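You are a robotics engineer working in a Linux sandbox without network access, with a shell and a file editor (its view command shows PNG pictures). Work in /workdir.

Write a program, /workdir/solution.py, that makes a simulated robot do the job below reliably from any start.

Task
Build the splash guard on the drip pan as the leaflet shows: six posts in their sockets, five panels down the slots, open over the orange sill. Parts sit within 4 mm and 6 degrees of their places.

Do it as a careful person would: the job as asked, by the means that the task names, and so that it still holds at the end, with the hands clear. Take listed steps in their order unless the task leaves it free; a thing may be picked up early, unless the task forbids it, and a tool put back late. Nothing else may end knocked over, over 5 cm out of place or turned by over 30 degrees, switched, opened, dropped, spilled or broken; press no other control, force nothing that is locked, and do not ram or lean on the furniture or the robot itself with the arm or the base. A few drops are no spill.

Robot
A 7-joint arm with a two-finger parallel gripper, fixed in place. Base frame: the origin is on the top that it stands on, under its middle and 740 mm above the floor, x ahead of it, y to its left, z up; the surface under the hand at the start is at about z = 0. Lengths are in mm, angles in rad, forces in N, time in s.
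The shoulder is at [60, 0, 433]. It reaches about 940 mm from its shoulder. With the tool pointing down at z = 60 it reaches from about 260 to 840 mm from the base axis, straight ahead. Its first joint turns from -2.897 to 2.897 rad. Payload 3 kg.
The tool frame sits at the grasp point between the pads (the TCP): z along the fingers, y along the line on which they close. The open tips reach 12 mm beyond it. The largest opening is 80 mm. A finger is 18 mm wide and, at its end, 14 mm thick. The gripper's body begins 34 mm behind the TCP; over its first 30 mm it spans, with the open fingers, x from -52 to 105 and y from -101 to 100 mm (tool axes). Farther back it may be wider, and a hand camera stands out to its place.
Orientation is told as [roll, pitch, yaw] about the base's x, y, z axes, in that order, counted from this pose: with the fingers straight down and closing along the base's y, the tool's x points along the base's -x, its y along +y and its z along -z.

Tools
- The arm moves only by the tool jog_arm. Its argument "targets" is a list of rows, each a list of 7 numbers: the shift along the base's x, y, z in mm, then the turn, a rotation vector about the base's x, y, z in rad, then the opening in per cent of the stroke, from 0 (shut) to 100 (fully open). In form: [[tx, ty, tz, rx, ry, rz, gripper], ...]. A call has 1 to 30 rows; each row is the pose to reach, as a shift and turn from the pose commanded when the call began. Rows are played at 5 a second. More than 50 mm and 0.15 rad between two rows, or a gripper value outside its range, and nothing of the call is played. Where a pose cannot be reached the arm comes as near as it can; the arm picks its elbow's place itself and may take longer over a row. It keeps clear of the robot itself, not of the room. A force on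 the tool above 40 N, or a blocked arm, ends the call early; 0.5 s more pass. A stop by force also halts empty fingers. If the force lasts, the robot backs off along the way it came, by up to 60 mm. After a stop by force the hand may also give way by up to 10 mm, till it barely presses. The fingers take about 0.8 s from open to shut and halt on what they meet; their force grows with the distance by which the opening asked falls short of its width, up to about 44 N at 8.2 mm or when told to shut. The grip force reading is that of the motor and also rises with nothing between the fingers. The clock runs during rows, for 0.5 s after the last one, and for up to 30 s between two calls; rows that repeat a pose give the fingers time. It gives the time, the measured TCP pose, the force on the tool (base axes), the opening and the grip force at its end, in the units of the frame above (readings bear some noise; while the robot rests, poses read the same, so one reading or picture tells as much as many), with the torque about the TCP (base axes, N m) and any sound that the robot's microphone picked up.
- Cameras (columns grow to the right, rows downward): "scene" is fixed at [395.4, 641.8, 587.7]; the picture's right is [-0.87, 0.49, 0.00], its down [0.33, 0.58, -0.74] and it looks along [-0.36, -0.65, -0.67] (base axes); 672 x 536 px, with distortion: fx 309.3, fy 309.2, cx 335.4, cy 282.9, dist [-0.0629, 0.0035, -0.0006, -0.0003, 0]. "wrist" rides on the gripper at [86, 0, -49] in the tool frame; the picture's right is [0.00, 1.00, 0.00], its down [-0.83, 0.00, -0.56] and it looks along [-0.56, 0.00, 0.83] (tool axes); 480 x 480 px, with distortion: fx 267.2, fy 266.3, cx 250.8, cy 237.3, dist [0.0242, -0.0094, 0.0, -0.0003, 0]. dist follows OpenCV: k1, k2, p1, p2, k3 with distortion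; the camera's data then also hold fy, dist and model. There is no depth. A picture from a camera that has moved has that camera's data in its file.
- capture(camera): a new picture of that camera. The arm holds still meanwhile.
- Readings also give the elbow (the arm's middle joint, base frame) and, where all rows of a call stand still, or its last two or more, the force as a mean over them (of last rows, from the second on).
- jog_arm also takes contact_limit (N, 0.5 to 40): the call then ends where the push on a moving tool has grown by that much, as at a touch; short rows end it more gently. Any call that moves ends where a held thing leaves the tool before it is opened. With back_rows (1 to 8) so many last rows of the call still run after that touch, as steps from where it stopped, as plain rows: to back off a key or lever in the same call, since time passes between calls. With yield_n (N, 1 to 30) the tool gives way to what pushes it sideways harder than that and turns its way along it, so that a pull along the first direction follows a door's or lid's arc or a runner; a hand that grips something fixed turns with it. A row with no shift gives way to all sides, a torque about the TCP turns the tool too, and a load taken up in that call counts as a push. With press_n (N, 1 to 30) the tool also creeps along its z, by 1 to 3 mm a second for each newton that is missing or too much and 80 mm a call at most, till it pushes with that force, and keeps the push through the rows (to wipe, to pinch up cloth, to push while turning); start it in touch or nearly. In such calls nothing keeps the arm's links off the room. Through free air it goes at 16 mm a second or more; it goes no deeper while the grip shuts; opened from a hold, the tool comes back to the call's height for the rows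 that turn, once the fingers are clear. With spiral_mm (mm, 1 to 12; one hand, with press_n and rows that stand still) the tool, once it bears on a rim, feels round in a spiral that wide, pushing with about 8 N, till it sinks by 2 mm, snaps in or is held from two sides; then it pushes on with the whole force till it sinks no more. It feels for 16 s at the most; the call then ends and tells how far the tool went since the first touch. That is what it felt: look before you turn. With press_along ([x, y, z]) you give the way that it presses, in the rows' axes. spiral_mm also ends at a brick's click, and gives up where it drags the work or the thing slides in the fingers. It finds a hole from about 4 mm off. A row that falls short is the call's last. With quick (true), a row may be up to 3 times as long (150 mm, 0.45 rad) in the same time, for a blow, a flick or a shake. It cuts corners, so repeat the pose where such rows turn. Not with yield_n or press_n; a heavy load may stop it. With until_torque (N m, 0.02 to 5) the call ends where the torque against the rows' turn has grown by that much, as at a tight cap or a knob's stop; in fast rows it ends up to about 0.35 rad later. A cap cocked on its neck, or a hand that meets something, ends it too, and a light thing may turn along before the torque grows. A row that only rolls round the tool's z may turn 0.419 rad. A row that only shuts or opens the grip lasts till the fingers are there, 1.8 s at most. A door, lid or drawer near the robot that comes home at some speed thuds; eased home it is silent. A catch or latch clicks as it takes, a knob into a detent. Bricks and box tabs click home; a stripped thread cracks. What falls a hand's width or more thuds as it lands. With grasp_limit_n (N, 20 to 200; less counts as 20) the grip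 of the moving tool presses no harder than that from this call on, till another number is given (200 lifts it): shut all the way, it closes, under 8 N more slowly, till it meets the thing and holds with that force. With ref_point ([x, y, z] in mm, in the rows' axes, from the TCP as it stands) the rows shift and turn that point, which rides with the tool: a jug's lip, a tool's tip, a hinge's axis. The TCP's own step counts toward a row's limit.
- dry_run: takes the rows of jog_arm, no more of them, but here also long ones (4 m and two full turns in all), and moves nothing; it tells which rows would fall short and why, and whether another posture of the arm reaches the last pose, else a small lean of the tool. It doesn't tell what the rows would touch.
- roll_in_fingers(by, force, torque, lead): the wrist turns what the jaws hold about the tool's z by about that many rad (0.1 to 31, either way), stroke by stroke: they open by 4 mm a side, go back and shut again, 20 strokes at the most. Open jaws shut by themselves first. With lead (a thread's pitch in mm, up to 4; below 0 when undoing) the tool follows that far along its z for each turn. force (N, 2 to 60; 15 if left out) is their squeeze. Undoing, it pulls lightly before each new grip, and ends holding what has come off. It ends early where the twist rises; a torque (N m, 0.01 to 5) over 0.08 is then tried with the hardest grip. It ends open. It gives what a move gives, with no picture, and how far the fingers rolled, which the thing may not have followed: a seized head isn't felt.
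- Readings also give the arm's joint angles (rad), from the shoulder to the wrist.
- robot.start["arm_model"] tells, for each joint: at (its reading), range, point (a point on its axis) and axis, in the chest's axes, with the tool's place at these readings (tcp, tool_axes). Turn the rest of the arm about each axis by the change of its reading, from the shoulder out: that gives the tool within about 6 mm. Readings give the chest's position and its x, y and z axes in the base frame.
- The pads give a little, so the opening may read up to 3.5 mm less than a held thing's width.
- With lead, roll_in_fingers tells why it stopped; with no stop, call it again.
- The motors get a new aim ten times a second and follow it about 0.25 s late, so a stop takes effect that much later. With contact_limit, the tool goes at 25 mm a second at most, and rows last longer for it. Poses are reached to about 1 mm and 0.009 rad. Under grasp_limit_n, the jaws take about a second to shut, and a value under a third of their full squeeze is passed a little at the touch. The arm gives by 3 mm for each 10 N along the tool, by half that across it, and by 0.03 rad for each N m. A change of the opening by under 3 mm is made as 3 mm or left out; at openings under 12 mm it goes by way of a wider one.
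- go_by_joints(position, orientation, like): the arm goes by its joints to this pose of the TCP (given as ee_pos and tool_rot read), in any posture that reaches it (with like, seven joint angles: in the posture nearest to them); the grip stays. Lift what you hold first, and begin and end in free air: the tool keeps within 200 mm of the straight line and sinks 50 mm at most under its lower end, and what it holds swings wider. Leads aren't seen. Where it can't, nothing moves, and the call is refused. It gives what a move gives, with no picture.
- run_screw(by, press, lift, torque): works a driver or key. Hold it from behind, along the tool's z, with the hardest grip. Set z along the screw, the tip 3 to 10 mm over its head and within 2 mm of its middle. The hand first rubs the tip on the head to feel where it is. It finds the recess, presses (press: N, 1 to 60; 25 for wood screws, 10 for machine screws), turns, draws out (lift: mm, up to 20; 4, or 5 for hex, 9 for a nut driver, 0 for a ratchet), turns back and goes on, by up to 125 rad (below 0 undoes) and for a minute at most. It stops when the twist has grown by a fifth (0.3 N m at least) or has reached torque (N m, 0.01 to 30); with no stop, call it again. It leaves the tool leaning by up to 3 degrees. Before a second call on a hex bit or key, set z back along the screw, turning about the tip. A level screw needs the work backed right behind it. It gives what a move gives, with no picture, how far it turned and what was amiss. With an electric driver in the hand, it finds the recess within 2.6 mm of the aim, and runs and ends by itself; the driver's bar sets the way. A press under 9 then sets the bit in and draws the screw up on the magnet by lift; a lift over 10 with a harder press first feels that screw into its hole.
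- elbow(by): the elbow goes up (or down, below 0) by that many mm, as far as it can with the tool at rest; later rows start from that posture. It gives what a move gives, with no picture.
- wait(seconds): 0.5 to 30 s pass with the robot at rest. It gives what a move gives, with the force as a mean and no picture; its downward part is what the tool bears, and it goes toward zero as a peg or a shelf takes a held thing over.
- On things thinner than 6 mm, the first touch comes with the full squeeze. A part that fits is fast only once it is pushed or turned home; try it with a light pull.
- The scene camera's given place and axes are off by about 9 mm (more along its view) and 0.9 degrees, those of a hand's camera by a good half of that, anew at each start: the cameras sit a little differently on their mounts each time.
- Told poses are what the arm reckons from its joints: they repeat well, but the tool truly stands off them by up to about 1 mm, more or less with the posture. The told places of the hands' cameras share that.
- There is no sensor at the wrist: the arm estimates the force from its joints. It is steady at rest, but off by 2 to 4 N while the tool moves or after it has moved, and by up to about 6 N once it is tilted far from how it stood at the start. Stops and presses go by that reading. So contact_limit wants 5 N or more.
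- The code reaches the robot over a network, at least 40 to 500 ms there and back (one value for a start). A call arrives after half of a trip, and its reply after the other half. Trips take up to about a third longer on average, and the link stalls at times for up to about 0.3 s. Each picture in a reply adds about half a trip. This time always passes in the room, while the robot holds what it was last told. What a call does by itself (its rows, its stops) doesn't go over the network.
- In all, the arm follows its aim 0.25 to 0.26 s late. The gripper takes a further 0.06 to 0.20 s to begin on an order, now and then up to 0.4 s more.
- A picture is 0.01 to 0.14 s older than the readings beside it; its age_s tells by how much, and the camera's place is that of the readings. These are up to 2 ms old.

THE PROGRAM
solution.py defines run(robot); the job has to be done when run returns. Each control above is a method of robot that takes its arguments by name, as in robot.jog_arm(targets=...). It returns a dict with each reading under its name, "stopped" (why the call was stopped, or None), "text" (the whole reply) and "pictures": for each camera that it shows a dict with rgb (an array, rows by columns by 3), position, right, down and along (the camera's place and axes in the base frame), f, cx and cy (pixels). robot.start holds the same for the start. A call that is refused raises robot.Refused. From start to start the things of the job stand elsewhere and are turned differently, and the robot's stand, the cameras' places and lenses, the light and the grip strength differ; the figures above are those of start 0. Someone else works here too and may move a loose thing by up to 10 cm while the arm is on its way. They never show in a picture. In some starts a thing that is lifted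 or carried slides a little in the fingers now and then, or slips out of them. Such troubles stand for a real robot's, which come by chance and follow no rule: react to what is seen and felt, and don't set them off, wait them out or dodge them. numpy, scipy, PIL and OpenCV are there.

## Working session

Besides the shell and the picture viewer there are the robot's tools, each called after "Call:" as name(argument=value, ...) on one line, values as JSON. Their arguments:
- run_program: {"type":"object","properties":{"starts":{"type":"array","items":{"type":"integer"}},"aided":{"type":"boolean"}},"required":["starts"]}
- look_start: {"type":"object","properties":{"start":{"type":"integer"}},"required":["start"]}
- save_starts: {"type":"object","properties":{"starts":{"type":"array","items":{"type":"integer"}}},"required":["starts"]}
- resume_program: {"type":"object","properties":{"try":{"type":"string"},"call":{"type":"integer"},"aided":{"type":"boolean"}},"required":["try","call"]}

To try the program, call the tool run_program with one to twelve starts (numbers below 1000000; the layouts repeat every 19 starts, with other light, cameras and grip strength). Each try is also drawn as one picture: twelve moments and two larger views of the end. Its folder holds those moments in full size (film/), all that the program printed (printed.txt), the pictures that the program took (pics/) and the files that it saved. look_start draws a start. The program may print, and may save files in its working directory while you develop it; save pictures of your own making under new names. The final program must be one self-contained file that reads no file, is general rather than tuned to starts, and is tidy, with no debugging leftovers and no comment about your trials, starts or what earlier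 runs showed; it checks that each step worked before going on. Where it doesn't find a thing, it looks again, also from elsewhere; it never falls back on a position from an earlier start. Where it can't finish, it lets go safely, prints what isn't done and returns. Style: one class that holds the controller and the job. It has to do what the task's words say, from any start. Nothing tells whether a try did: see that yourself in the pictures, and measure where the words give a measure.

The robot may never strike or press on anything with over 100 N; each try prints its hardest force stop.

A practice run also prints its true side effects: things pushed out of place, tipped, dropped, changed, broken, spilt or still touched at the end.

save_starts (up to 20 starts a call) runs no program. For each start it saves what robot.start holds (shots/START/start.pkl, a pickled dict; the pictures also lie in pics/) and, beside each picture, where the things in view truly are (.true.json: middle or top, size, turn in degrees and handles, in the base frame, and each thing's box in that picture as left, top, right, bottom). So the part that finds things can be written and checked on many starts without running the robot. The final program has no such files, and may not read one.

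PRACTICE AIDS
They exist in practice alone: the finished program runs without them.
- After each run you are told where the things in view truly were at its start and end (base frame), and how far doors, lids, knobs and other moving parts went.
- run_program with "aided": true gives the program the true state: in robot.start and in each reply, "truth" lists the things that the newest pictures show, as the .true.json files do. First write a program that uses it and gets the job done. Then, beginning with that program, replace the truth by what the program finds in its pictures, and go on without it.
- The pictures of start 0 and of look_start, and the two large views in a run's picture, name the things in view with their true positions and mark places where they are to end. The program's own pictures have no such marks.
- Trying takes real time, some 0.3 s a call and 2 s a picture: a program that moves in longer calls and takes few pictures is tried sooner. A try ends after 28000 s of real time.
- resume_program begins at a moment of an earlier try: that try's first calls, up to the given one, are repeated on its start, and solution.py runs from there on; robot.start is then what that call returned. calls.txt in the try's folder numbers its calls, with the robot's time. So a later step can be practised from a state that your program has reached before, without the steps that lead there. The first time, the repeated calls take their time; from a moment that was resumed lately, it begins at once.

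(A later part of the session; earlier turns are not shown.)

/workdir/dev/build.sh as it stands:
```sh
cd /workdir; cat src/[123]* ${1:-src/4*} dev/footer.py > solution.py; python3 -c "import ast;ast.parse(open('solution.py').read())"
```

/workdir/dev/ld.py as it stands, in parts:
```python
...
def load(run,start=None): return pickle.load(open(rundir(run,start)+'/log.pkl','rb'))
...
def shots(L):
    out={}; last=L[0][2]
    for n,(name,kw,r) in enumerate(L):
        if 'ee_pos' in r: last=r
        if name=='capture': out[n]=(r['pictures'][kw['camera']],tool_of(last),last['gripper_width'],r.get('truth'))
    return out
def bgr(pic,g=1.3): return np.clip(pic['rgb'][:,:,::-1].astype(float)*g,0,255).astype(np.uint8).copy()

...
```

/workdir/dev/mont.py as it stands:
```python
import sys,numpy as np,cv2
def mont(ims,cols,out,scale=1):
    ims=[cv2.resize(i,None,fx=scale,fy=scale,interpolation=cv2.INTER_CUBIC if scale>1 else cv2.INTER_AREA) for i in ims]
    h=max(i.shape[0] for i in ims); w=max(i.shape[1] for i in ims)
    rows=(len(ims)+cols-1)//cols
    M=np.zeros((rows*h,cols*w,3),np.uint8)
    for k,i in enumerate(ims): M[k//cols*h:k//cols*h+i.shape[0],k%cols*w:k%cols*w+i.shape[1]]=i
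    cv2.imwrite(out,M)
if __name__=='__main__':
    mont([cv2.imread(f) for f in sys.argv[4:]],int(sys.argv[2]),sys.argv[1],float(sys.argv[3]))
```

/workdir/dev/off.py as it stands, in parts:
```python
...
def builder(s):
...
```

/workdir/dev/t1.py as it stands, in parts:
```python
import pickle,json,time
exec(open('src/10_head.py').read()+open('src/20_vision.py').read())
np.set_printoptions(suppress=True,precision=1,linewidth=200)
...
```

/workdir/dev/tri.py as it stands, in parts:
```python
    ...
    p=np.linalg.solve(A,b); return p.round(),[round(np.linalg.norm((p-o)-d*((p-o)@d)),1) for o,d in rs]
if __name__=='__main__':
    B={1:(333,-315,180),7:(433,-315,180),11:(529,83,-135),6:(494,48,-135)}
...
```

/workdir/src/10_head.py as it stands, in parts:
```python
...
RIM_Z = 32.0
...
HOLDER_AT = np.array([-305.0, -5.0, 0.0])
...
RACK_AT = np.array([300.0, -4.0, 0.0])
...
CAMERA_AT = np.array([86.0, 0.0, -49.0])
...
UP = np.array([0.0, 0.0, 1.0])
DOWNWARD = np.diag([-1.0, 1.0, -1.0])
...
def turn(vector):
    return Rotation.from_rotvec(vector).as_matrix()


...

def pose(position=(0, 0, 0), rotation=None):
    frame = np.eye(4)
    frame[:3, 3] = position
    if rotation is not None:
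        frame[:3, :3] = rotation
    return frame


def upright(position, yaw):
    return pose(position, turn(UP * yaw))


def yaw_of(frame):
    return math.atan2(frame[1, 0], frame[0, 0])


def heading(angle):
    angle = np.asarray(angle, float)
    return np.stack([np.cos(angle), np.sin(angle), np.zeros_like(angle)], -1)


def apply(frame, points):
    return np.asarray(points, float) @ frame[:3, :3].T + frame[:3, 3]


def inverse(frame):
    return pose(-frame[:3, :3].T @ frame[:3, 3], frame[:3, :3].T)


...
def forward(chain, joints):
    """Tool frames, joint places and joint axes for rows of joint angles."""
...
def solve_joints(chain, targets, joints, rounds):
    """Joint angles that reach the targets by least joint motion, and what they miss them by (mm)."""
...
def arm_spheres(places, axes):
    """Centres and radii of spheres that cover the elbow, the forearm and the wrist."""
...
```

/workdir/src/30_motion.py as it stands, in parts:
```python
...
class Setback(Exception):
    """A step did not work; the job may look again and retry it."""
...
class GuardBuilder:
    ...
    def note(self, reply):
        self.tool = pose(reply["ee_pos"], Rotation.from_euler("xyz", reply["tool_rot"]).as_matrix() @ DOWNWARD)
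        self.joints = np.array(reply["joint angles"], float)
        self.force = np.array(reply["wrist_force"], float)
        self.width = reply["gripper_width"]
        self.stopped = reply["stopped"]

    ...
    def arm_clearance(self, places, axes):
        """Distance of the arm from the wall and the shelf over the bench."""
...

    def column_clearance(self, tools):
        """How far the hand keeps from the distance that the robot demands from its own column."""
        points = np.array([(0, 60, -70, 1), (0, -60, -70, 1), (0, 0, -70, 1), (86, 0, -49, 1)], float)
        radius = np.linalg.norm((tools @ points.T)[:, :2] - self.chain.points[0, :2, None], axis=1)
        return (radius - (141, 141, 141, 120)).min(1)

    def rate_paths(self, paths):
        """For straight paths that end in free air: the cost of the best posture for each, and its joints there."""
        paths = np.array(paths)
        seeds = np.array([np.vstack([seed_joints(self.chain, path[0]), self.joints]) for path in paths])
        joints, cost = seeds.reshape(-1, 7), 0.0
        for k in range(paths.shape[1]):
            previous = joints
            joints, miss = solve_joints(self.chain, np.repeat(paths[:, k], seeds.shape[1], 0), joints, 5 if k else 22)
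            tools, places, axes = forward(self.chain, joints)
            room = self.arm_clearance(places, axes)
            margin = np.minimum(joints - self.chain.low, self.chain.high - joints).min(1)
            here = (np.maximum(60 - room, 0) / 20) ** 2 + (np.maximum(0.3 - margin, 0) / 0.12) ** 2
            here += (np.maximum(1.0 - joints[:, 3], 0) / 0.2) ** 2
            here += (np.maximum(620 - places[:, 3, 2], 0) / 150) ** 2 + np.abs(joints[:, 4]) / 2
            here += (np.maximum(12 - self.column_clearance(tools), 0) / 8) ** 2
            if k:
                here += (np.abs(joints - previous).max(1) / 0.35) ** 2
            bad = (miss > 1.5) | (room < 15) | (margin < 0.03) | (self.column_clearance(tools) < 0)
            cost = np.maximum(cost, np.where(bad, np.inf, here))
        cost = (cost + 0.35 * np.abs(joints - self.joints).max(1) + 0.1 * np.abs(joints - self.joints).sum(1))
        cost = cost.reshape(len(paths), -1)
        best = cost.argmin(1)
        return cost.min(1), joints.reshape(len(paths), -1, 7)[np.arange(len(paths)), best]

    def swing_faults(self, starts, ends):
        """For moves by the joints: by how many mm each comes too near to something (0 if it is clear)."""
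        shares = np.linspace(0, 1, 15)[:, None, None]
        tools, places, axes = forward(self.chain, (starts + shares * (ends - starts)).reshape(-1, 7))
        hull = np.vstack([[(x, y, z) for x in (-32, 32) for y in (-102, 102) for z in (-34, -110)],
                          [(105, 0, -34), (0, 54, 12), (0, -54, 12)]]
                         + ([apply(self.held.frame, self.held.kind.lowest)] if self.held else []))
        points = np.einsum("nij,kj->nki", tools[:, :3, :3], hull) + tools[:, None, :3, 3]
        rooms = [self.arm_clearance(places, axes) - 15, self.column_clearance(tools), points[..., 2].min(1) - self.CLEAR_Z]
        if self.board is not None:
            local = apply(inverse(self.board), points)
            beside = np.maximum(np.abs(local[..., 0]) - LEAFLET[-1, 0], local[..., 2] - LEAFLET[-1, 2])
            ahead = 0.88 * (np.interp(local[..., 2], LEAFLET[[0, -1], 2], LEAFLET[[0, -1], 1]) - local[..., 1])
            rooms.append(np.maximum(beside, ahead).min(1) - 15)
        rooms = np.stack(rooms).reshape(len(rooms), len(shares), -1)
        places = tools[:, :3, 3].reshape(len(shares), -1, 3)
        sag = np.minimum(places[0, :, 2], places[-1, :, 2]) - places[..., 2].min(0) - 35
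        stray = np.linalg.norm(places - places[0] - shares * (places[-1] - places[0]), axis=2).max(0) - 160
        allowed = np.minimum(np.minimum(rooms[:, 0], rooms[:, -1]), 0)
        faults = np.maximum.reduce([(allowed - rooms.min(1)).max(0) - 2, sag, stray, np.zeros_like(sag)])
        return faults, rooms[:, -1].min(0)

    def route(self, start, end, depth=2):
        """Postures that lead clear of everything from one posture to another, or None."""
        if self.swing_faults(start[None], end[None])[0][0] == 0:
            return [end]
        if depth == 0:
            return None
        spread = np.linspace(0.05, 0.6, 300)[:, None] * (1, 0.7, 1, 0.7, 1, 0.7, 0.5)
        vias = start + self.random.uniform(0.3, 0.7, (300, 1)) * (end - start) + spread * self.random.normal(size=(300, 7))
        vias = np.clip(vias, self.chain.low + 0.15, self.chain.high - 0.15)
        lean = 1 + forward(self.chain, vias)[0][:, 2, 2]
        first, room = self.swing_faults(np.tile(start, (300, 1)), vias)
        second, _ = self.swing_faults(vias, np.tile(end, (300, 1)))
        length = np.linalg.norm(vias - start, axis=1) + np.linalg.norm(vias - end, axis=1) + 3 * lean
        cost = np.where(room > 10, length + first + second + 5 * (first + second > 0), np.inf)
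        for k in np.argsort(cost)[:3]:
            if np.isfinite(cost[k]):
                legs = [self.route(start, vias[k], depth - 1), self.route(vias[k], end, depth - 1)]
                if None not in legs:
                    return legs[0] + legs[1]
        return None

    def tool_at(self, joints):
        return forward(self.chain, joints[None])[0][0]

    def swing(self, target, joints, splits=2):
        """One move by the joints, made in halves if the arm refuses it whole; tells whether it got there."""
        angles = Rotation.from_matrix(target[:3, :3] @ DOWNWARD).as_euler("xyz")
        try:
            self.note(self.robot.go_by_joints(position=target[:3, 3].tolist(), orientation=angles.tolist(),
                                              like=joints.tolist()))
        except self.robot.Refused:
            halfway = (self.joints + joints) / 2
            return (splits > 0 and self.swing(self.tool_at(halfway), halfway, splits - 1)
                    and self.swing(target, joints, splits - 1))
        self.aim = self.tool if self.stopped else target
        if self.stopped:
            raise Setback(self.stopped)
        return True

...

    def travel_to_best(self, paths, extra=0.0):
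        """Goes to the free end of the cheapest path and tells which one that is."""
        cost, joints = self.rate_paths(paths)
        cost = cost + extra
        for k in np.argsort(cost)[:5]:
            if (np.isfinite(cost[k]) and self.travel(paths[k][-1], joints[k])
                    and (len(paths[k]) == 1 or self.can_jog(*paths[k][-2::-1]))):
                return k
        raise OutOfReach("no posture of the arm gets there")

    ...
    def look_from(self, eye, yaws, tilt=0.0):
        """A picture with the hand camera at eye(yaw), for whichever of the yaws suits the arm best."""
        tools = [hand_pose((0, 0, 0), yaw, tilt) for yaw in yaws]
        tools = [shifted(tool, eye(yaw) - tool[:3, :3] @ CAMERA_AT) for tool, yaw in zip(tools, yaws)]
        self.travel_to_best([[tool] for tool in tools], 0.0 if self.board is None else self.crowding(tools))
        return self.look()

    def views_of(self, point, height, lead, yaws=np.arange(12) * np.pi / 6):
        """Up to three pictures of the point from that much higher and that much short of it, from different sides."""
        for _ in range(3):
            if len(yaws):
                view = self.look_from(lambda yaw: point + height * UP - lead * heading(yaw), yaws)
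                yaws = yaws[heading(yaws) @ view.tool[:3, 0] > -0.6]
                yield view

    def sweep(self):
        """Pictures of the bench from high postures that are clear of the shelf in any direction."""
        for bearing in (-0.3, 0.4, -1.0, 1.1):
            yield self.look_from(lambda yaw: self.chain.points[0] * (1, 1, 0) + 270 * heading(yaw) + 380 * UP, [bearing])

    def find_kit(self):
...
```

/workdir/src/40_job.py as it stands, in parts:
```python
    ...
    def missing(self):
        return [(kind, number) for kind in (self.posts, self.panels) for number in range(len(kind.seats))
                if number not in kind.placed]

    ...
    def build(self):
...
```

```bash
cd /workdir && cat > /tmp/a.py <<'E'
exec(open('/workdir/dev/off.py').read())
L=pickle.load(open('runs/012_start2/log.pkl','rb'))
b,posts,panels=builder(2)
print(b.board)
for n in (109,110,111,113,115,123):
    if 'joint angles' not in L[n][2]: continue
    q=np.array(L[n][2]['joint angles']); T,P,A=forward(b.chain,q[None]); c,r=arm_spheres(P,A)
    print(n,q,b.arm_clearance(P,A)); print(np.c_[apply(inverse(b.board),c[0]),r].round(0).T)
E
python3 /tmp/a.py; ls runs/012_start2 runs/012_start2/film
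```

```text
[[ -0.71   0.71   0.   387.  ]
 [ -0.71  -0.71   0.   -58.  ]
 [  0.     0.     1.     0.  ]
 [  0.     0.     0.     1.  ]]
109 [-2.12  0.92  0.95  2.82 -0.98  0.94  1.02] [45.19]
[[ 411.  484.  435.  479.  438.  390.  342.  287.  215.  155.]
 [-114. -168. -213.  -68.  -62.  -55.  -49.  -41.  -31.   36.]
 [ 624.  546.  624.  564.  521.  471.  421.  363.  288.  275.]
 [  62.   62.   65.   62.   64.   64.   80.  105.  115.   60.]]
110 [-2.24  0.87  1.1   2.88 -0.88  0.99  0.99] [54.73]
[[ 408.  483.  430.  476.  435.  387.  339.  284.  213.  154.]
 [-145. -190. -243.  -92.  -83.  -72.  -61.  -49.  -33.   35.]
 [ 649.  567.  637.  595.  552.  502.  453.  396.  322.  306.]
 [  62.   62.   65.   62.   64.   64.   80.  105.  115.   60.]]
111 [-2.33  0.85  1.27  2.86 -0.76  1.09  0.94] [63.25]
[[ 404.  480.  428.  473.  433.  385.  338.  284.  214.  158.]
 [-170. -203. -266. -110.  -95.  -78.  -60.  -40.  -14.   55.]
 [ 665.  579.  641.  620.  578.  529.  481.  425.  353.  335.]
 [  62.   62.   65.   62.   64.   64.   80.  105.  115.   60.]]
113 [-1.87  0.8   1.19  2.77 -0.54  1.43  0.47] [-37.09]
[[ 330.  419.  391.  378.  338.  292.  245.  192.  122.   54.]
 [ -88.  -91. -167.   -7.   -5.   -2.    0.    3.    7.   41.]
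 [ 671.  591.  653.  632.  587.  535.  483.  423.  346.  296.]
 [  62.   62.   65.   62.   64.   64.   80.  105.  115.   60.]]
115 [-1.94  0.74  1.29  2.79 -0.46  1.46  0.5 ] [-24.58]
[[ 323.  414.  385.  370.  332.  286.  241.  190.  122.   57.]
 [-110. -106. -187.  -25.  -21.  -15.  -10.   -4.    4.   39.]
 [ 690.  613.  667.  658.  613.  560.  506.  446.  367.  314.]
 [  62.   62.   65.   62.   64.   64.   80.  105.  115.   60.]]
123 [-1.96  0.69  1.29  2.8  -0.41  1.44  0.53] [-17.29]
[[ 315.  410.  377.  365.  328.  285.  242.  193.  129.   67.]
 [-117. -113. -195.  -33.  -27.  -21.  -15.   -7.    2.   40.]
 [ 698.  624.  676.  669.  622.  567.  512.  450.  369.  314.]
 [  62.   62.   65.   62.   64.   64.   80.  105.  115.   60.]]
runs/012_start2:
calls.txt
film
film.png
log.pkl
notes.pkl
pics
printed.txt
solution.py

runs/012_start2/film:
00_0s.png
01_11s.png
02_32s.png
03_46s.png
04_65s.png
05_77s.png
06_95s.png
07_110s.png
08_131s.png
09_147s.png
10_175s.png
11_187s.png
```

```bash
cd /workdir && python3 - <<'E'
import re
p='src/30_motion.py'; s=open(p).read()
a=s.index("    def column_clearance(self, tools):"); b=s.index("    def rate_paths")
s=s[:a]+'''    def own_clearance(self, tools, places, axes):
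        """How far the hand and the wrist keep from the distance that the robot demands from its column and shoulder."""
        hand = tools @ np.array([(0, 60, -70, 1), (0, -60, -70, 1), (0, 0, -70, 1), (*CAMERA_AT, 1), (0, 0, 0, 1)]).T
        offsets = hand[:, :3] - self.chain.points[0, :, None]
        column = np.linalg.norm(offsets[:, :2], axis=1) - (141, 141, 141, 120, 120)
        shoulder = np.linalg.norm(offsets, axis=1) - (210, 210, 210, 190, 260)
        wrist = np.linalg.norm(places[:, 4] + 60 * axes[:, 5] - places[:, 0] - 65 * axes[:, 1], axis=1) - 168
        return np.minimum.reduce([column.min(1), shoulder.min(1), wrist])

'''+s[b:]
s=s.replace('''            room = self.arm_clearance(places, axes)
            margin''','''            room, own_room = self.arm_clearance(places, axes), self.own_clearance(tools, places, axes)
            margin''')
s=s.replace("here += (np.maximum(12 - self.column_clearance(tools), 0) / 8) ** 2","here += (np.maximum(12 - own_room, 0) / 8) ** 2")
s=s.replace("(self.column_clearance(tools) < 0)","(own_room < 0)")
s=s.replace("rooms = [self.arm_clearance(places, axes) - 15, self.column_clearance(tools), points[..., 2].min(1) - self.CLEAR_Z]",
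"rooms = [self.arm_clearance(places, axes) - 15, self.own_clearance(tools, places, axes),\n                 points[..., 2].min(1) - self.CLEAR_Z]")
a=s.index("    def route(self"); b=s.index("    def tool_at")
s=s[:a]+'''    def halfway_postures(self, start, end, count):
        """Postures scattered between two others, most with the hand on a raised arc round the column."""
        shares, wildness = self.random.uniform(0.25, 0.75, (count, 1)), np.linspace(0.05, 1, count)[:, None]
        seeds = start + shares * (end - start) + wildness * self.random.normal(0, (0.6, 0.4, 0.6, 0.4, 0.6, 0.4, 0.3), (count, 7))
        first, last = forward(self.chain, np.array([start, end]))[0]
        column = self.chain.points[0] * (1, 1, 0)
        polar = [(math.atan2(y, x), math.hypot(x, y), z) for x, y, z in (first[:3, 3] - column, last[:3, 3] - column)]
        scatter = wildness * self.random.uniform((-0.3, -130, -20), (0.3, 130, 160), (count, 3))
        bearing, radius, height = ((1 - shares) * polar[0] + shares * polar[1] + scatter).T
        targets = forward(self.chain, seeds)[0]
        pointing = (1 - shares) * first[:3, 2] + shares * last[:3, 2]
        targets[:, :3, :3] = turn(turn_between(targets[:, :3, 2], pointing)) @ targets[:, :3, :3]
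        targets[:, :3, 3] = column + radius[:, None] * heading(bearing) + height[:, None] * UP
        postures = solve_joints(self.chain, targets, seeds, 6)[0]
        postures[::4] = seeds[::4]
        return np.clip(postures, self.chain.low + (0.15, 0.4, 0.15, 0.5, 0.15, 0.1, 0.1),
                       self.chain.high - (0.15, 0.4, 0.15, 0.1, 0.15, 1.3, 0.1))

    def route(self, start, end, depth=3):
        """Postures that lead clear of everything from one posture to another, or None."""
        if self.swing_faults(start[None], end[None])[0][0] == 0:
            return [end]
        if depth == 0:
            return None
        vias = self.halfway_postures(start, end, 300)
        lean = 1 + forward(self.chain, vias)[0][:, 2, 2]
        first, room = self.swing_faults(np.broadcast_to(start, vias.shape), vias)
        second, _ = self.swing_faults(vias, np.broadcast_to(end, vias.shape))
        length = np.linalg.norm(vias - start, axis=1) + np.linalg.norm(vias - end, axis=1) + 3 * lean
        cost = np.where(room > 8, length + (first + second) / 10 + 3 * (first + second > 0), np.inf)
        for k in np.argsort(cost)[:2]:
            outward = np.isfinite(cost[k]) and self.route(start, vias[k], depth - 1)
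            onward = outward and self.route(vias[k], end, depth - 1)
            if onward:
                return outward + onward
        return None

'''+s[b:]
open(p,'w').write(s)
p='src/10_head.py'; s=open(p).read()
s=s.replace('''def pose(position''','''def turn_between(a, b):
    """Rotation vectors that turn the directions a onto the directions b."""
    normal = np.cross(a, b)
    sine = np.linalg.norm(normal, axis=-1, keepdims=True)
    return normal / (sine + 1e-9) * np.arctan2(sine, (a * b).sum(-1, keepdims=True))


def pose(position''',1)
open(p,'w').write(s)
E
cat > dev/sim.py <<'E'
"""kinematic fake robot with perfect perception: python3 dev/sim.py [shift_mm] [starts]"""
exec(open('/workdir/dev/off.py').read())
import time,io,contextlib
from multiprocessing import Pool
class Fake:
    class Refused(Exception): pass
    def __init__(s,b): s.b=b; s.q=b.joints.copy(); s.T=b.tool.copy(); s.w=80; s.legs=0; s.t=0; s.room=999; s.own=999; s.carry=0
    def rep(s,stopped=None):
        T,P,A=forward(s.b.chain,s.q[None]); s.room=min(s.room,s.b.arm_clearance(P,A)[0]); s.own=min(s.own,s.b.own_clearance(T,P,A)[0])
        return {'ee_pos':T[0,:3,3],'tool_rot':Rotation.from_matrix(T[0,:3,:3]@DOWNWARD).as_euler('xyz'),'joint angles':s.q.copy(),'wrist_force':[0,0,0],'gripper_width':s.w,'stopped':stopped}
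    def go_by_joints(s,position,orientation,like):
        s.T=pose(position,Rotation.from_euler('xyz',orientation).as_matrix()@DOWNWARD); q=solve_joints(s.b.chain,s.T[None],np.array([like]),4)[0][0]
        dt=1.2+np.abs(q-s.q).max()/0.6; s.t+=dt; s.carry+=dt*bool(s.b.held); s.legs+=1; s.q=q; return s.rep()
    def jog_arm(s,targets,**o):
        T0=s.b.aim
        for r in targets:
            s.T=pose(T0[:3,3]+r[:3],turn(r[3:6])@T0[:3,:3]); s.q=solve_joints(s.b.chain,s.T[None],s.q[None],4)[0][0]; s.rep(); s.t+=.2
        s.t+=1; s.w=r[6]*.8 if r[6] else (24 if len(s.b.posts.placed)<6 else 3)
        return s.rep()
    def dry_run(s,targets): return {}
def f(a):
    s,shift=a; rng=np.random.default_rng(s+int(shift)); b,posts,panels=builder(s); b.robot=R=Fake(b); b.calibrated=True; b.pan[2,3]=RIM_Z
    if shift: b.pan=b.board@upright(np.r_[rng.uniform(-shift,shift),rng.uniform(-.4*shift,.2*shift),0],0)@inverse(b.board)@b.pan@upright((0,0,0),rng.uniform(-.3,.3))
    G=GuardBuilder; b.look=lambda: Record(tool=b.tool); b.sight_held=lambda v:0; b.track_pan=lambda *a:None
    for k in (b.posts,b.panels): k.locate=lambda v,f,h:f
    def sv(items,centre,h,lead,yaws,rev):
        def g():
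            next(b.views_of(centre,h,lead,*yaws)); return sorted(items,key=b.reach_to,reverse=rev)[len((b.panels if rev else b.posts).placed):]
        return g
    b.survey_holder=sv(posts,apply(b.board,HOLDER_AT+UP*111),220,90,(),False)
    b.survey_rack=sv(panels,apply(b.board,RACK_AT+UP*88),230,110,(yaw_of(b.board)+np.array([-1,1])*np.pi/2,),True)
    b.find_pan=lambda: next(b.views_of(b.pan[:3,3],340,130)); b.press_home=lambda *a:0
    t=time.process_time(); o=io.StringIO()
    with contextlib.redirect_stdout(o): b.build()
    return f'{s:2d}: left {len(b.missing())} legs {R.legs} t {R.t:.0f} carry {R.carry:.0f} room {R.room:.0f} own {R.own:.0f} cpu {time.process_time()-t:.0f} '+o.getvalue().replace('\n','|')[:150]
if __name__=='__main__':
    shift=float(sys.argv[1]) if len(sys.argv)>1 else 0
    with Pool(2) as p: print('\n'.join(p.map(f,[(int(s),shift) for s in (sys.argv[2:] or range(19))],1)))
E
time python3 dev/sim.py
```

```text
 0: left 0 legs 29 t 332 carry 38 room 26 own 30 cpu 7 
 1: left 0 legs 32 t 345 carry 46 room 29 own 16 cpu 7 
 2: left 0 legs 36 t 347 carry 49 room 15 own 12 cpu 9 
 3: left 0 legs 29 t 332 carry 38 room 23 own 30 cpu 7 
 4: left 0 legs 29 t 332 carry 40 room 40 own 30 cpu 7 
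 5: left 0 legs 34 t 359 carry 52 room 17 own 16 cpu 7 
 6: left 0 legs 35 t 348 carry 47 room 25 own 5 cpu 9 
 7: left 0 legs 31 t 351 carry 47 room 23 own 30 cpu 7 
 8: left 0 legs 32 t 337 carry 39 room 33 own 15 cpu 9 
 9: left 0 legs 27 t 327 carry 35 room 42 own 16 cpu 9 
10: left 0 legs 32 t 340 carry 44 room 39 own 16 cpu 7 
11: left 0 legs 31 t 335 carry 40 room 28 own 16 cpu 9 
12: left 0 legs 32 t 340 carry 44 room 26 own 16 cpu 9 
13: left 0 legs 28 t 331 carry 37 room 40 own 15 cpu 9 
14: left 0 legs 37 t 351 carry 46 room 20 own 3 cpu 10 
15: left 0 legs 32 t 337 carry 38 room 42 own 15 cpu 9 
16: left 0 legs 32 t 335 carry 39 room 40 own 30 cpu 7 
17: left 0 legs 29 t 331 carry 38 room 41 own 15 cpu 9 
18: left 0 legs 32 t 332 carry 37 room 29 own 22 cpu 7 
real	1m18.934s
user	2m31.363s
sys	0m0.658s
```

```bash
cd /workdir && python3 - <<'E'
p='src/30_motion.py'; s=open(p).read()
a=s.index("    def swing(self"); b=s.index("    def travel_to_best")
s=s[:a]+'''    def swing(self, target, joints, splits=3):
        """One move by the joints, made in halves if it is long or refused; tells whether it got to that posture."""
        if np.abs(joints - self.joints)[:6].max() < 1.3:
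            angles = Rotation.from_matrix(target[:3, :3] @ DOWNWARD).as_euler("xyz")
            try:
                self.note(self.robot.go_by_joints(position=target[:3, 3].tolist(), orientation=angles.tolist(),
                                                  like=joints.tolist()))
            except self.robot.Refused:
                splits -= 1
            else:
                self.aim = self.tool if self.stopped else target
                if self.stopped:
                    raise Setback(self.stopped)
                return np.abs(joints - self.joints).max() < 0.35
        halfway = (self.joints + joints) / 2
        return splits > 0 and self.swing(self.tool_at(halfway), halfway, splits) and self.swing(target, joints, splits)

    def travel(self, target, joints):
        """Goes through free air to the target, in the posture given; tells whether it got there."""
        for _ in range(3):
            postures = self.route(self.joints, joints)
            if postures and all(self.swing(self.tool_at(via), via) for via in postures[:-1]):
                return self.swing(target, joints)
        return False

'''+s[b:]
s=s.replace('''            if len(yaws):
                view = self.look_from(lambda yaw: point + height * UP - lead * heading(yaw), yaws)
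                yaws = yaws[heading(yaws) @ view.tool[:3, 0] > -0.6]
                yield view
''','''            try:
                view = self.look_from(lambda yaw: point + height * UP - lead * heading(yaw), yaws)
            except OutOfReach:
                return
            yield view
            yaws = yaws[heading(yaws) @ view.tool[:3, 0] > -0.6]
            if not len(yaws):
                return
''')
open(p,'w').write(s)
E
python3 dev/sim.py 60; sh dev/build.sh
```

```text
 0: left 0 legs 35 t 341 carry 40 room 22 own 30 cpu 7 
 1: left 0 legs 38 t 350 carry 47 room 22 own 16 cpu 7 
 2: left 0 legs 62 t 408 carry 84 room -14 own 9 cpu 12 
 3: left 0 legs 39 t 343 carry 41 room 16 own 30 cpu 7 
 4: left 0 legs 43 t 369 carry 53 room 24 own 30 cpu 7 
 5: left 0 legs 38 t 351 carry 48 room 22 own 16 cpu 7 
 6: left 1 legs 47 t 358 carry 46 room 16 own 25 cpu 12 Setback: no posture of the arm gets there|Setback: no posture of the arm gets there|Setback: no posture of the arm gets there|Setback: no posture of t
 7: left 0 legs 43 t 363 carry 49 room 23 own 30 cpu 7 
 8: left 0 legs 35 t 342 carry 41 room 33 own 15 cpu 9 
 9: left 0 legs 34 t 337 carry 41 room 25 own 16 cpu 9 
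10: left 0 legs 37 t 341 carry 42 room 13 own 16 cpu 7 
11: left 0 legs 37 t 346 carry 46 room 31 own 16 cpu 9 
12: left 0 legs 45 t 367 carry 57 room 29 own 16 cpu 10 
13: left 0 legs 35 t 336 carry 41 room 30 own 15 cpu 9 
14: left 7 legs 25 t 159 carry 16 room 29 own 65 cpu 10 Setback: no posture of the arm gets there|Setback: no posture of the arm gets there|Setback: no posture of the arm gets there|Setback: no posture of t
15: left 0 legs 37 t 342 carry 39 room 41 own 15 cpu 9 
16: left 0 legs 39 t 348 carry 45 room 25 own 30 cpu 7 
17: left 0 legs 32 t 338 carry 42 room 42 own 15 cpu 9 
18: left 0 legs 38 t 340 carry 41 room 26 own 22 cpu 7 
```

Call:
run_program(starts=[33,21,25,24,20,19], aided=true)

```text
start 33: the program ran to its end; ended at 426 s after 291 calls; force stops 0; side effects: none; picture: runs/013_start33/film.png
truly, at the start (base frame, mm): hexagonal drip pan middle [384.0, 73.0, 27.0], turned -54.0 degrees; slotted corner post middle [685.0, 310.0, 60.0], turned -135.0 degrees; slotted corner post middle [639.0, 264.0, 60.0], turned -110.0 degrees; slotted corner post middle [593.0, 218.0, 60.0], turned -85.0 degrees; slotted corner post middle [748.0, 246.0, 60.0], turned -60.0 degrees; slotted corner post middle [702.0, 200.0, 60.0], turned -35.0 degrees; slotted corner post middle [656.0, 154.0, 60.0], turned -10.0 degrees; guard panel middle [175.0, -129.0, 48.0], turned -135.0 degrees; guard panel middle [209.0, -163.0, 48.0], turned -135.0 degrees; guard panel middle [243.0, -197.0, 48.0], turned -135.0 degrees; guard panel middle [277.0, -231.0, 48.0], turned -135.0 degrees; guard panel middle [311.0, -265.0, 48.0], turned -135.0 degrees; splash guard leaflet middle [647.0, -177.0, 133.0], turned -135.0 degrees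; splash guard kit board middle [458.0, 13.0, 14.0], turned -135.0 degrees
truly, at the end (base frame, mm): hexagonal drip pan middle [385.0, 73.0, 27.0], turned -54.0 degrees; slotted corner post middle [251.0, 60.0, 66.0], turned 66.0 degrees; slotted corner post middle [330.0, -50.0, 66.0], turned 126.0 degrees; slotted corner post middle [464.0, -37.0, 66.0], turned -174.0 degrees; slotted corner post middle [306.0, 183.0, 66.0], turned -114.0 degrees; slotted corner post middle [441.0, 197.0, 66.0], turned -54.0 degrees; slotted corner post middle [520.0, 87.0, 66.0], turned 6.0 degrees; guard panel middle [175.0, -129.0, 48.0], turned -135.0 degrees; guard panel middle [374.0, 191.0, 72.0], turned 6.0 degrees; guard panel middle [481.0, 141.0, 72.0], turned -54.0 degrees; guard panel middle [397.0, -43.0, 72.0], turned -174.0 degrees; guard panel middle [493.0, 26.0, 72.0], turned -114.0 degrees; splash guard leaflet middle [647.0, -177.0, 133.0], turned -135.0 degrees; splash guard kit board middle [458.0, 13.0, 14.0], turned -135.0 degrees

start 21: the program ran to its end; ended at 100 s after 54 calls; force stops 0; side effects: none; picture: runs/013_start21/film.png
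truly, at the start (base frame, mm): hexagonal drip pan middle [361.0, -56.0, 27.0], turned -59.0 degrees; slotted corner post middle [614.0, 239.0, 60.0], turned -135.0 degrees; slotted corner post middle [568.0, 193.0, 60.0], turned -110.0 degrees; slotted corner post middle [522.0, 147.0, 60.0], turned -85.0 degrees; slotted corner post middle [677.0, 175.0, 60.0], turned -60.0 degrees; slotted corner post middle [631.0, 129.0, 60.0], turned -35.0 degrees; slotted corner post middle [585.0, 83.0, 60.0], turned -10.0 degrees; guard panel middle [105.0, -199.0, 48.0], turned -135.0 degrees; guard panel middle [139.0, -233.0, 48.0], turned -135.0 degrees; guard panel middle [173.0, -267.0, 48.0], turned -135.0 degrees; guard panel middle [206.0, -301.0, 48.0], turned -135.0 degrees; guard panel middle [240.0, -335.0, 48.0], turned -135.0 degrees; splash guard leaflet middle [577.0, -247.0, 133.0], turned -135.0 degrees; splash guard kit board middle [387.0, -58.0, 14.0], turned -135.0 degrees
truly, at the end (base frame, mm): hexagonal drip pan middle [361.0, -56.0, 27.0], turned -59.0 degrees; slotted corner post middle [614.0, 239.0, 60.0], turned -135.0 degrees; slotted corner post middle [568.0, 193.0, 60.0], turned -110.0 degrees; slotted corner post middle [522.0, 147.0, 60.0], turned -85.0 degrees; slotted corner post middle [677.0, 175.0, 60.0], turned -60.0 degrees; slotted corner post middle [631.0, 129.0, 60.0], turned -35.0 degrees; slotted corner post middle [585.0, 83.0, 60.0], turned -10.0 degrees; guard panel middle [105.0, -199.0, 48.0], turned -135.0 degrees; guard panel middle [139.0, -233.0, 48.0], turned -135.0 degrees; guard panel middle [173.0, -267.0, 48.0], turned -135.0 degrees; guard panel middle [206.0, -301.0, 48.0], turned -135.0 degrees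; guard panel middle [240.0, -335.0, 48.0], turned -135.0 degrees; splash guard leaflet middle [577.0, -247.0, 133.0], turned -135.0 degrees; splash guard kit board middle [387.0, -58.0, 14.0], turned -135.0 degrees

start 25: the program ran to its end; ended at 6 s after 5 calls; force stops 0; side effects: none; picture: runs/013_start25/film.png
truly, at the start (base frame, mm): hexagonal drip pan middle [444.0, 59.0, 27.0], turned 46.0 degrees; slotted corner post middle [720.0, 345.0, 60.0], turned -135.0 degrees; slotted corner post middle [674.0, 299.0, 60.0], turned -110.0 degrees; slotted corner post middle [628.0, 253.0, 60.0], turned -85.0 degrees; slotted corner post middle [783.0, 281.0, 60.0], turned -60.0 degrees; slotted corner post middle [738.0, 235.0, 60.0], turned -35.0 degrees; slotted corner post middle [692.0, 189.0, 60.0], turned -10.0 degrees; guard panel middle [211.0, -93.0, 48.0], turned -135.0 degrees; guard panel middle [245.0, -127.0, 48.0], turned -135.0 degrees; guard panel middle [279.0, -161.0, 48.0], turned -135.0 degrees; guard panel middle [312.0, -195.0, 48.0], turned -135.0 degrees; guard panel middle [346.0, -229.0, 48.0], turned -135.0 degrees; splash guard kit board middle [494.0, 48.0, 14.0], turned -135.0 degrees
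truly, at the end (base frame, mm): hexagonal drip pan middle [444.0, 59.0, 27.0], turned 46.0 degrees; slotted corner post middle [720.0, 345.0, 60.0], turned -135.0 degrees; slotted corner post middle [674.0, 299.0, 60.0], turned -110.0 degrees; slotted corner post middle [628.0, 253.0, 60.0], turned -85.0 degrees; slotted corner post middle [783.0, 281.0, 60.0], turned -60.0 degrees; slotted corner post middle [738.0, 235.0, 60.0], turned -35.0 degrees; slotted corner post middle [692.0, 189.0, 60.0], turned -10.0 degrees; guard panel middle [211.0, -93.0, 48.0], turned -135.0 degrees; guard panel middle [245.0, -127.0, 48.0], turned -135.0 degrees; guard panel middle [279.0, -161.0, 48.0], turned -135.0 degrees; guard panel middle [312.0, -195.0, 48.0], turned -135.0 degrees; guard panel middle [346.0, -229.0, 48.0], turned -135.0 degrees; splash guard kit board middle [494.0, 48.0, 14.0], turned -135.0 degrees

start 24: the program ran to its end; ended at 326 s after 233 calls; force stops 0; side effects: guard panel1 is still touched; picture: runs/013_start24/film.png
truly, at the start (base frame, mm): hexagonal drip pan middle [335.0, -185.0, 27.0], turned 97.0 degrees; slotted corner post middle [703.0, -265.0, 60.0], turned 180.0 degrees; slotted corner post middle [638.0, -265.0, 60.0], turned -155.0 degrees; slotted corner post middle [573.0, -265.0, 60.0], turned -130.0 degrees; slotted corner post middle [703.0, -355.0, 60.0], turned -105.0 degrees; slotted corner post middle [638.0, -355.0, 60.0], turned -80.0 degrees; slotted corner post middle [573.0, -355.0, 60.0], turned -55.0 degrees; guard panel middle [33.0, -215.0, 48.0], turned 180.0 degrees; guard panel middle [33.0, -263.0, 48.0], turned 180.0 degrees; guard panel middle [33.0, -311.0, 48.0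], turned 180.0 degrees; guard panel middle [33.0, -359.0, 48.0], turned 180.0 degrees; guard panel middle [33.0, -407.0, 48.0], turned 180.0 degrees; splash guard kit board middle [333.0, -315.0, 14.0], turned 180.0 degrees
truly, at the end (base frame, mm): hexagonal drip pan middle [335.0, -185.0, 27.0], turned 97.0 degrees; slotted corner post middle [443.0, -103.0, 66.0], turned 157.0 degrees; slotted corner post middle [460.0, -237.0, 66.0], turned -143.0 degrees; slotted corner post middle [352.0, -319.0, 66.0], turned 157.0 degrees; slotted corner post middle [319.0, -51.0, 66.0], turned -143.0 degrees; slotted corner post middle [211.0, -132.0, 66.0], turned 157.0 degrees; slotted corner post middle [228.0, -266.0, 66.0], turned -143.0 degrees; guard panel middle [33.0, -215.0, 48.0], turned 180.0 degrees; guard panel middle [380.0, -158.0, 276.0], turned -150.0 degrees; guard panel middle [220.0, -199.0, 72.0], turned -83.0 degrees; guard panel middle [406.0, -278.0, 72.0], turned -143.0 degrees; guard panel middle [289.0, -293.0, 72.0], turned 157.0 degrees; splash guard kit board middle [333.0, -315.0, 14.0], turned 180.0 degrees

start 20: the program ran to its end; ended at 350 s after 238 calls; force stops 0; side effects: none; picture: runs/013_start20/film.png
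truly, at the start (base frame, mm): hexagonal drip pan middle [335.0, -214.0, 27.0], turned -20.0 degrees; slotted corner post middle [703.0, -265.0, 60.0], turned 180.0 degrees; slotted corner post middle [638.0, -265.0, 60.0], turned -155.0 degrees; slotted corner post middle [573.0, -265.0, 60.0], turned -130.0 degrees; slotted corner post middle [703.0, -355.0, 60.0], turned -105.0 degrees; slotted corner post middle [638.0, -355.0, 60.0], turned -80.0 degrees; slotted corner post middle [573.0, -355.0, 60.0], turned -55.0 degrees; guard panel middle [33.0, -215.0, 48.0], turned 180.0 degrees; guard panel middle [33.0, -263.0, 48.0], turned 180.0 degrees; guard panel middle [33.0, -311.0, 48.0], turned 180.0 degrees; guard panel middle [33.0, -359.0, 48.0], turned 180.0 degrees; guard panel middle [33.0, -407.0, 48.0], turned 180.0 degrees; splash guard leaflet middle [333.0, -583.0, 133.0], turned 180.0 degrees; splash guard kit board middle [333.0, -315.0, 14.0], turned 180.0 degrees
truly, at the end (base frame, mm): hexagonal drip pan middle [336.0, -214.0, 27.0], turned -20.0 degrees; slotted corner post middle [439.0, -128.0, 66.0], turned 160.0 degrees; slotted corner post middle [463.0, -260.0, 66.0], turned -139.0 degrees; slotted corner post middle [360.0, -347.0, 66.0], turned 160.0 degrees; slotted corner post middle [312.0, -82.0, 66.0], turned -20.0 degrees; slotted corner post middle [209.0, -168.0, 66.0], turned 160.0 degrees; slotted corner post middle [233.0, -301.0, 66.0], turned -140.0 degrees; guard panel middle [375.0, -105.0, 72.0], turned -20.0 degrees; guard panel middle [261.0, -125.0, 72.0], turned -140.0 degrees; guard panel middle [451.0, -194.0, 72.0], turned -80.0 degrees; guard panel middle [221.0, -235.0, 72.0], turned 100.0 degrees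; guard panel middle [411.0, -304.0, 72.0], turned -140.0 degrees; splash guard kit board middle [333.0, -315.0, 14.0], turned -180.0 degrees; splash guard leaflet middle [333.0, -583.0, 133.0], turned 180.0 degrees

start 19: the program ran to its end; ended at 375 s after 234 calls; force stops 0; side effects: none; picture: runs/013_start19/film.png
truly, at the start (base frame, mm): hexagonal drip pan middle [407.0, -234.0, 27.0], turned -12.0 degrees; slotted corner post middle [803.0, -265.0, 60.0], turned 180.0 degrees; slotted corner post middle [738.0, -265.0, 60.0], turned -155.0 degrees; slotted corner post middle [673.0, -265.0, 60.0], turned -130.0 degrees; slotted corner post middle [803.0, -355.0, 60.0], turned -105.0 degrees; slotted corner post middle [738.0, -355.0, 60.0], turned -80.0 degrees; slotted corner post middle [673.0, -355.0, 60.0], turned -55.0 degrees; guard panel middle [133.0, -215.0, 48.0], turned 180.0 degrees; guard panel middle [133.0, -263.0, 48.0], turned 180.0 degrees; guard panel middle [133.0, -311.0, 48.0], turned 180.0 degrees; guard panel middle [133.0, -359.0, 48.0], turned 180.0 degrees; guard panel middle [133.0, -407.0, 48.0], turned 180.0 degrees; splash guard leaflet middle [433.0, -583.0, 133.0], turned 180.0 degrees; splash guard kit board middle [433.0, -315.0, 14.0], turned 180.0 degrees
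truly, at the end (base frame, mm): hexagonal drip pan middle [407.0, -234.0, 27.0], turned -12.0 degrees; slotted corner post middle [497.0, -133.0, 66.0], turned 48.0 degrees; slotted corner post middle [539.0, -261.0, 66.0], turned -132.0 degrees; slotted corner post middle [449.0, -362.0, 66.0], turned 168.0 degrees; slotted corner post middle [365.0, -106.0, 66.0], turned 109.0 degrees; slotted corner post middle [275.0, -206.0, 66.0], turned 168.0 degrees; slotted corner post middle [317.0, -334.0, 66.0], turned -132.0 degrees; guard panel middle [431.0, -119.0, 72.0], turned -12.0 degrees; guard panel middle [320.0, -156.0, 72.0], turned -132.0 degrees; guard panel middle [518.0, -197.0, 72.0], turned -72.0 degrees; guard panel middle [296.0, -270.0, 72.0], turned 108.0 degrees; guard panel middle [493.0, -312.0, 72.0], turned -132.0 degrees; splash guard kit board middle [433.0, -315.0, 14.0], turned 180.0 degrees; splash guard leaflet middle [433.0, -583.0, 133.0], turned 180.0 degrees
```

```bash
cd /workdir && cat > dev/br.sh <<'E'
# brief of a run: only the unusual lines
for d in "$@"; do echo "=== $d"; grep -v -e '^  #' -e '^\s*$' runs/$d/printed.txt | python3 -c "
import sys,re
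for l in sys.stdin:
    l=l.rstrip()
    if l.startswith('fit_held'):
        v=[float(x) for x in re.findall(r'-?\d+\.\d+',l)]
        if max(map(abs,v[:6]))<2.5 and v[6]>0.7: continue
    if l.startswith('sight_corners') and 'none' not in l and max(abs(float(x)) for x in re.findall(r'-?\d+\.\d+',l))<4: continue
    if l.startswith('locate_') and 'NONE' not in l and max(abs(float(x)) for x in re.findall(r'-?\d+\.\d+',l))<2.5: continue
    if l.startswith('insert') and 'proud' in l and abs(float(l.split()[-1]))<2.5: continue
    if l.startswith('install'): print(l.split('@')[1].replace('== ',''),end='; '); continue
    if l.startswith('survey'): print(l.split()[0],l.count('[')-1,end='; '); continue
    print(l[:170])
"; done
E
sh dev/br.sh 013_start33 013_start21 013_start25 013_start24 013_start20 013_start19
```

```text
=== 013_start33
mount [2.718, -2.1524, -5.1224, 0.0005, 0.0041, -0.0027] [384.07  73.23  32.  ] -114.40500174751189
survey_holder@11 6; 31 post 1 r=404; 50 post 2 r=466; 70 post 0 r=274; 90 post 3 r=428; ODD 99 ['stopped in row 4: the held thing left the tool; the commanded pose is now the measured one']
Setback: stopped in row 4: the held thing left the tool; the commanded pose is now the measured one
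find_pan@103 [-0.7, 0.9, 0.0] [0.0, 0.0, 0.4]
inspect@103 {0, 1, 2, 3} set()
survey_holder@106 2; 126 post 5 r=200; 146 post 4 r=307; survey_rack@149 5; 170 panel 1 r=433; 189 panel 0 r=340; 208 panel 2 r=444; 229 panel 3 r=367; DRY 235 would fall short: row 4 (row 4: the arm would meet the robot's body; short by 11.0 mm and 0.0 rad; no clear posture reaches the last pose from here; i
DRY 238 would fall short: row 3 (row 3: the arm would meet the robot's body; short by 7.0 mm and 0.0 rad; another posture of the arm reaches the last pose)
Setback: no posture of the arm gets there
find_pan@241 [-1.6, 1.2, 0.0] [0.0, 0.0, 0.0]
inspect@241 {0, 1, 2, 3, 4, 5} {0, 1, 2, 3}
survey_rack@244 2; locate_panel@250 NONE
Setback: the panel is not where it was
find_pan@254 [0.8, -0.5, 0.0] [0.0, 0.0, -0.0]
inspect@254 {0, 1, 2, 3, 4, 5} {0, 1, 2, 3}
survey_rack@258 1; DRY 261 would fall short: row 3, 4 (row 3: the arm would meet the robot's body; short by 5.0 mm and 0.0 rad; no clear posture reaches the last pose from here)
DRY 263 would fall short: row 4 (row 4: the arm would meet the robot's body; short by 11.0 mm and 0.0 rad; no clear posture reaches the last pose from here; i
DRY 267 would fall short: row 3 (row 3: the arm would meet the robot's body; short by 7.0 mm and 0.0 rad; another posture of the arm reaches the last pose)
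Setback: no posture of the arm gets there
find_pan@270 [-0.3, 0.1, 0.0] [0.0, 0.0, 0.1]
inspect@270 {0, 1, 2, 3, 4, 5} {0, 1, 2, 3}
survey_rack@273 2; locate_panel@278 NONE
Setback: the panel is not where it was
find_pan@282 [0.1, 0.3, 0.0] [0.0, 0.0, -0.1]
inspect@282 {0, 1, 2, 3, 4, 5} {0, 1, 2, 3}
survey_rack@286 2; locate_panel@291 NONE
Setback: the panel is not where it was
cpu 29
=== 013_start21
Setback: the views of the pan do not agree
Setback: the views of the pan do not agree
Setback: the views of the pan do not agree
Setback: the views of the pan do not agree
Setback: the views of the pan do not agree
Setback: the views of the pan do not agree
cpu 4
=== 013_start25
Setback: no posture of the arm gets there
Setback: no posture of the arm gets there
Setback: no posture of the arm gets there
Setback: no posture of the arm gets there
Setback: no posture of the arm gets there
Setback: no posture of the arm gets there
cpu 2
=== 013_start24
mount [-2.8371, -0.5429, -8.8829, -0.0042, -0.0003, 0.0045] [ 334.3  -185.28   32.  ] 37.08489846870581
survey_holder@10 6; 29 post 4 r=431; 49 post 3 r=314; 68 post 5 r=464; 87 post 2 r=200; 107 post 0 r=396; DRY 122 would fall short: row 1 (row 1: the arm can't take that pose from this posture; short by 34.0 mm and 0.0 rad; another posture of the arm reaches the l
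135 post 1 r=263; survey_rack@139 5; 159 panel 3 r=371; 179 panel 4 r=443; 204 panel 2 r=254; fit_held@214 top [-13.6, -0.1, 13.4] low [-40.4, 0.3, -30.0] share 0.91 tilt 42 x 31
Setback: no posture of the arm gets there
find_pan@218 [1.4, 0.2, 0.0] [0.0, 0.0, -0.0]
inspect@218 {0, 1, 2, 3, 4, 5} {2, 3, 4}
Setback: no posture of the arm gets there
find_pan@221 [0.4, -0.3, 0.0] [0.0, 0.0, -0.0]
inspect@221 {0, 1, 2, 3, 4, 5} {2, 3, 4}
Setback: no posture of the arm gets there
find_pan@224 [-0.7, -0.1, 0.0] [0.0, 0.0, 0.0]
inspect@224 {0, 1, 2, 3, 4, 5} {2, 3, 4}
Setback: no posture of the arm gets there
find_pan@227 [0.5, 0.6, 0.0] [0.0, 0.0, -0.0]
inspect@227 {0, 1, 2, 3, 4, 5} {2, 3, 4}
Setback: no posture of the arm gets there
find_pan@230 [-0.3, -0.4, 0.0] [0.0, 0.0, -0.1]
inspect@230 {0, 1, 2, 3, 4, 5} {2, 3, 4}
Setback: no posture of the arm gets there
cpu 23
=== 013_start20
mount [7.6147, 6.1486, 10.5798, -0.0097, -0.0059, -0.0021] [ 335.07 -214.55   32.  ] -80.01740939612816
survey_holder@11 6; 30 post 0 r=458; 50 post 5 r=346; 69 post 1 r=479; 88 post 4 r=225; 107 post 2 r=399; 128 post 3 r=265; survey_rack@130 5; fit_held@145 top [-0.2, -0.2, -1.1] low [-2.5, -1.3, -1.1] share 0.99 tilt -2 x -1
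151 panel 0 r=464; fit_held@161 top [-0.3, 0.4, 1.5] low [0.2, -0.9, 1.5] share 0.45 tilt -0 x 18
fit_held@165 top [-0.3, 0.2, 1.3] low [0.1, -0.6, 1.3] share 0.51 tilt -0 x 18
171 panel 4 r=285; 191 panel 1 r=437; 214 panel 3 r=237; 236 panel 2 r=332; find_pan@238 [-0.5, 1.6, 0.0] [0.0, 0.0, 0.0]
inspect@238 {0, 1, 2, 3, 4, 5} {0, 1, 2, 3, 4}
cpu 22
=== 013_start19
mount [-2.4877, 2.7537, -1.9982, -0.0001, -0.0009, -0.0036] [ 406.88 -234.69   32.  ] -71.71339687990367
survey_holder@11 6; 31 post 0 r=532; 50 post 5 r=422; 69 post 1 r=546; 89 post 4 r=298; 109 post 2 r=457; 130 post 3 r=322; survey_rack@133 5; 154 panel 0 r=534; 173 panel 4 r=359; 193 panel 1 r=499; fit_held@202 top [1.2, -0.1, 1.1] low [2.9, -0.0, 1.0] share 0.97 tilt -0 x -0
212 panel 3 r=303; 232 panel 2 r=390; find_pan@234 [-1.3, 0.9, 0.0] [0.0, 0.0, -0.2]
inspect@234 {0, 1, 2, 3, 4, 5} {0, 1, 2, 3, 4}
cpu 23
```

```bash
cd /workdir; grep '^  #' runs/013_start25/printed.txt | cut -c1-200; grep '^  #' runs/013_start21/printed.txt | head -12 | cut -c1-200
python3 - <<'E'
exec(open('/workdir/dev/ld.py').read())
L=load(13,21); S=shots(L); ims=[bgr(S[n][0],1) for n in sorted(S)[:4]]
L=load(13,25); S=shots(L); ims+=[bgr(L[0][2]['pictures']['wrist'],1),cv2.resize(bgr(L[0][2]['pictures']['scene'],1),(480,480))]+[bgr(S[n][0],1) for n in sorted(S)[:2]]
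while len(ims)<8: ims.append(ims[-1]*0)
cv2.imwrite('/tmp/m.png',cv2.resize(np.vstack([np.hstack(ims[:4]),np.hstack(ims[4:8])]),None,fx=.8,fy=.8,interpolation=cv2.INTER_AREA))
E
```

```text
  #1 jog t=1.2 p=[374.6, 308.1, 266.9] F=[0.2, 0.0, 0.0] w=79.9 q=[0.76, -0.03, 0.01, 2.59, 0.0, 0.58, 0.78] 
  #2 jog t=2.4 p=[374.6, 308.1, 266.9] F=[0.1, 0.0, 0.0] w=79.9 q=[0.76, -0.03, 0.01, 2.59, 0.0, 0.58, 0.78] 
  #3 jog t=3.6 p=[374.6, 308.1, 266.9] F=[0.1, 0.1, 0.0] w=79.9 q=[0.76, -0.03, 0.01, 2.59, 0.0, 0.58, 0.78] 
  #4 jog t=4.7 p=[374.6, 308.1, 266.9] F=[0.2, 0.0, 0.0] w=79.9 q=[0.76, -0.03, 0.01, 2.59, 0.0, 0.58, 0.78] 
  #5 jog t=5.9 p=[374.6, 308.1, 266.9] F=[0.2, 0.1, 0.0] w=79.9 q=[0.76, -0.03, 0.01, 2.59, 0.0, 0.58, 0.78] 
  #1 go_ t=3.0 p=[523.7, 81.1, 198.9] F=[-0.8, -0.9, -1.9] w=79.9 q=[1.26, 0.78, -1.05, 2.11, 0.47, 1.18, -0.13] dq=0.05 
  #2 go_ t=6.1 p=[787.1, -29.4, 249.8] F=[1.0, -0.8, 1.1] w=79.9 q=[0.61, 1.03, -0.96, 1.37, 0.87, 1.18, -0.0] dq=0.05 
  #3 capture {'camera': 'wrist'}
  #4 go_ t=9.3 p=[787.1, -30.0, 250.4] F=[1.3, 1.0, 0.4] w=79.9 q=[0.57, 0.99, -0.89, 1.38, 0.79, 1.14, -1.16] dq=0.07 
  #5 capture {'camera': 'wrist'}
  #6 go_ t=12.6 p=[787.4, -28.4, 251.4] F=[0.0, 0.0, -0.1] w=79.9 q=[0.53, 0.95, -0.82, 1.38, 0.72, 1.11, -2.34] dq=0.08 
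  #7 capture {'camera': 'wrist'}
  #8 go_ t=15.8 p=[787.5, -28.2, 251.1] F=[-0.2, 1.0, 0.1] w=79.9 q=[0.49, 0.92, -0.74, 1.39, 0.64, 1.09, -3.52] dq=0.07 
  #9 capture {'camera': 'wrist'}
  #10 jog t=18.2 p=[787.4, -29.3, 251.3] F=[0.5, 0.8, 0.2] w=79.9 q=[0.49, 0.92, -0.74, 1.39, 0.64, 1.09, -3.52] 
  #11 go_ t=23.8 p=[786.7, -29.4, 250.1] F=[0.7, 1.3, -1.5] w=79.9 q=[0.61, 1.03, -0.96, 1.37, 0.86, 1.18, -0.4] dq=0.06 
  #12 capture {'camera': 'wrist'}
```

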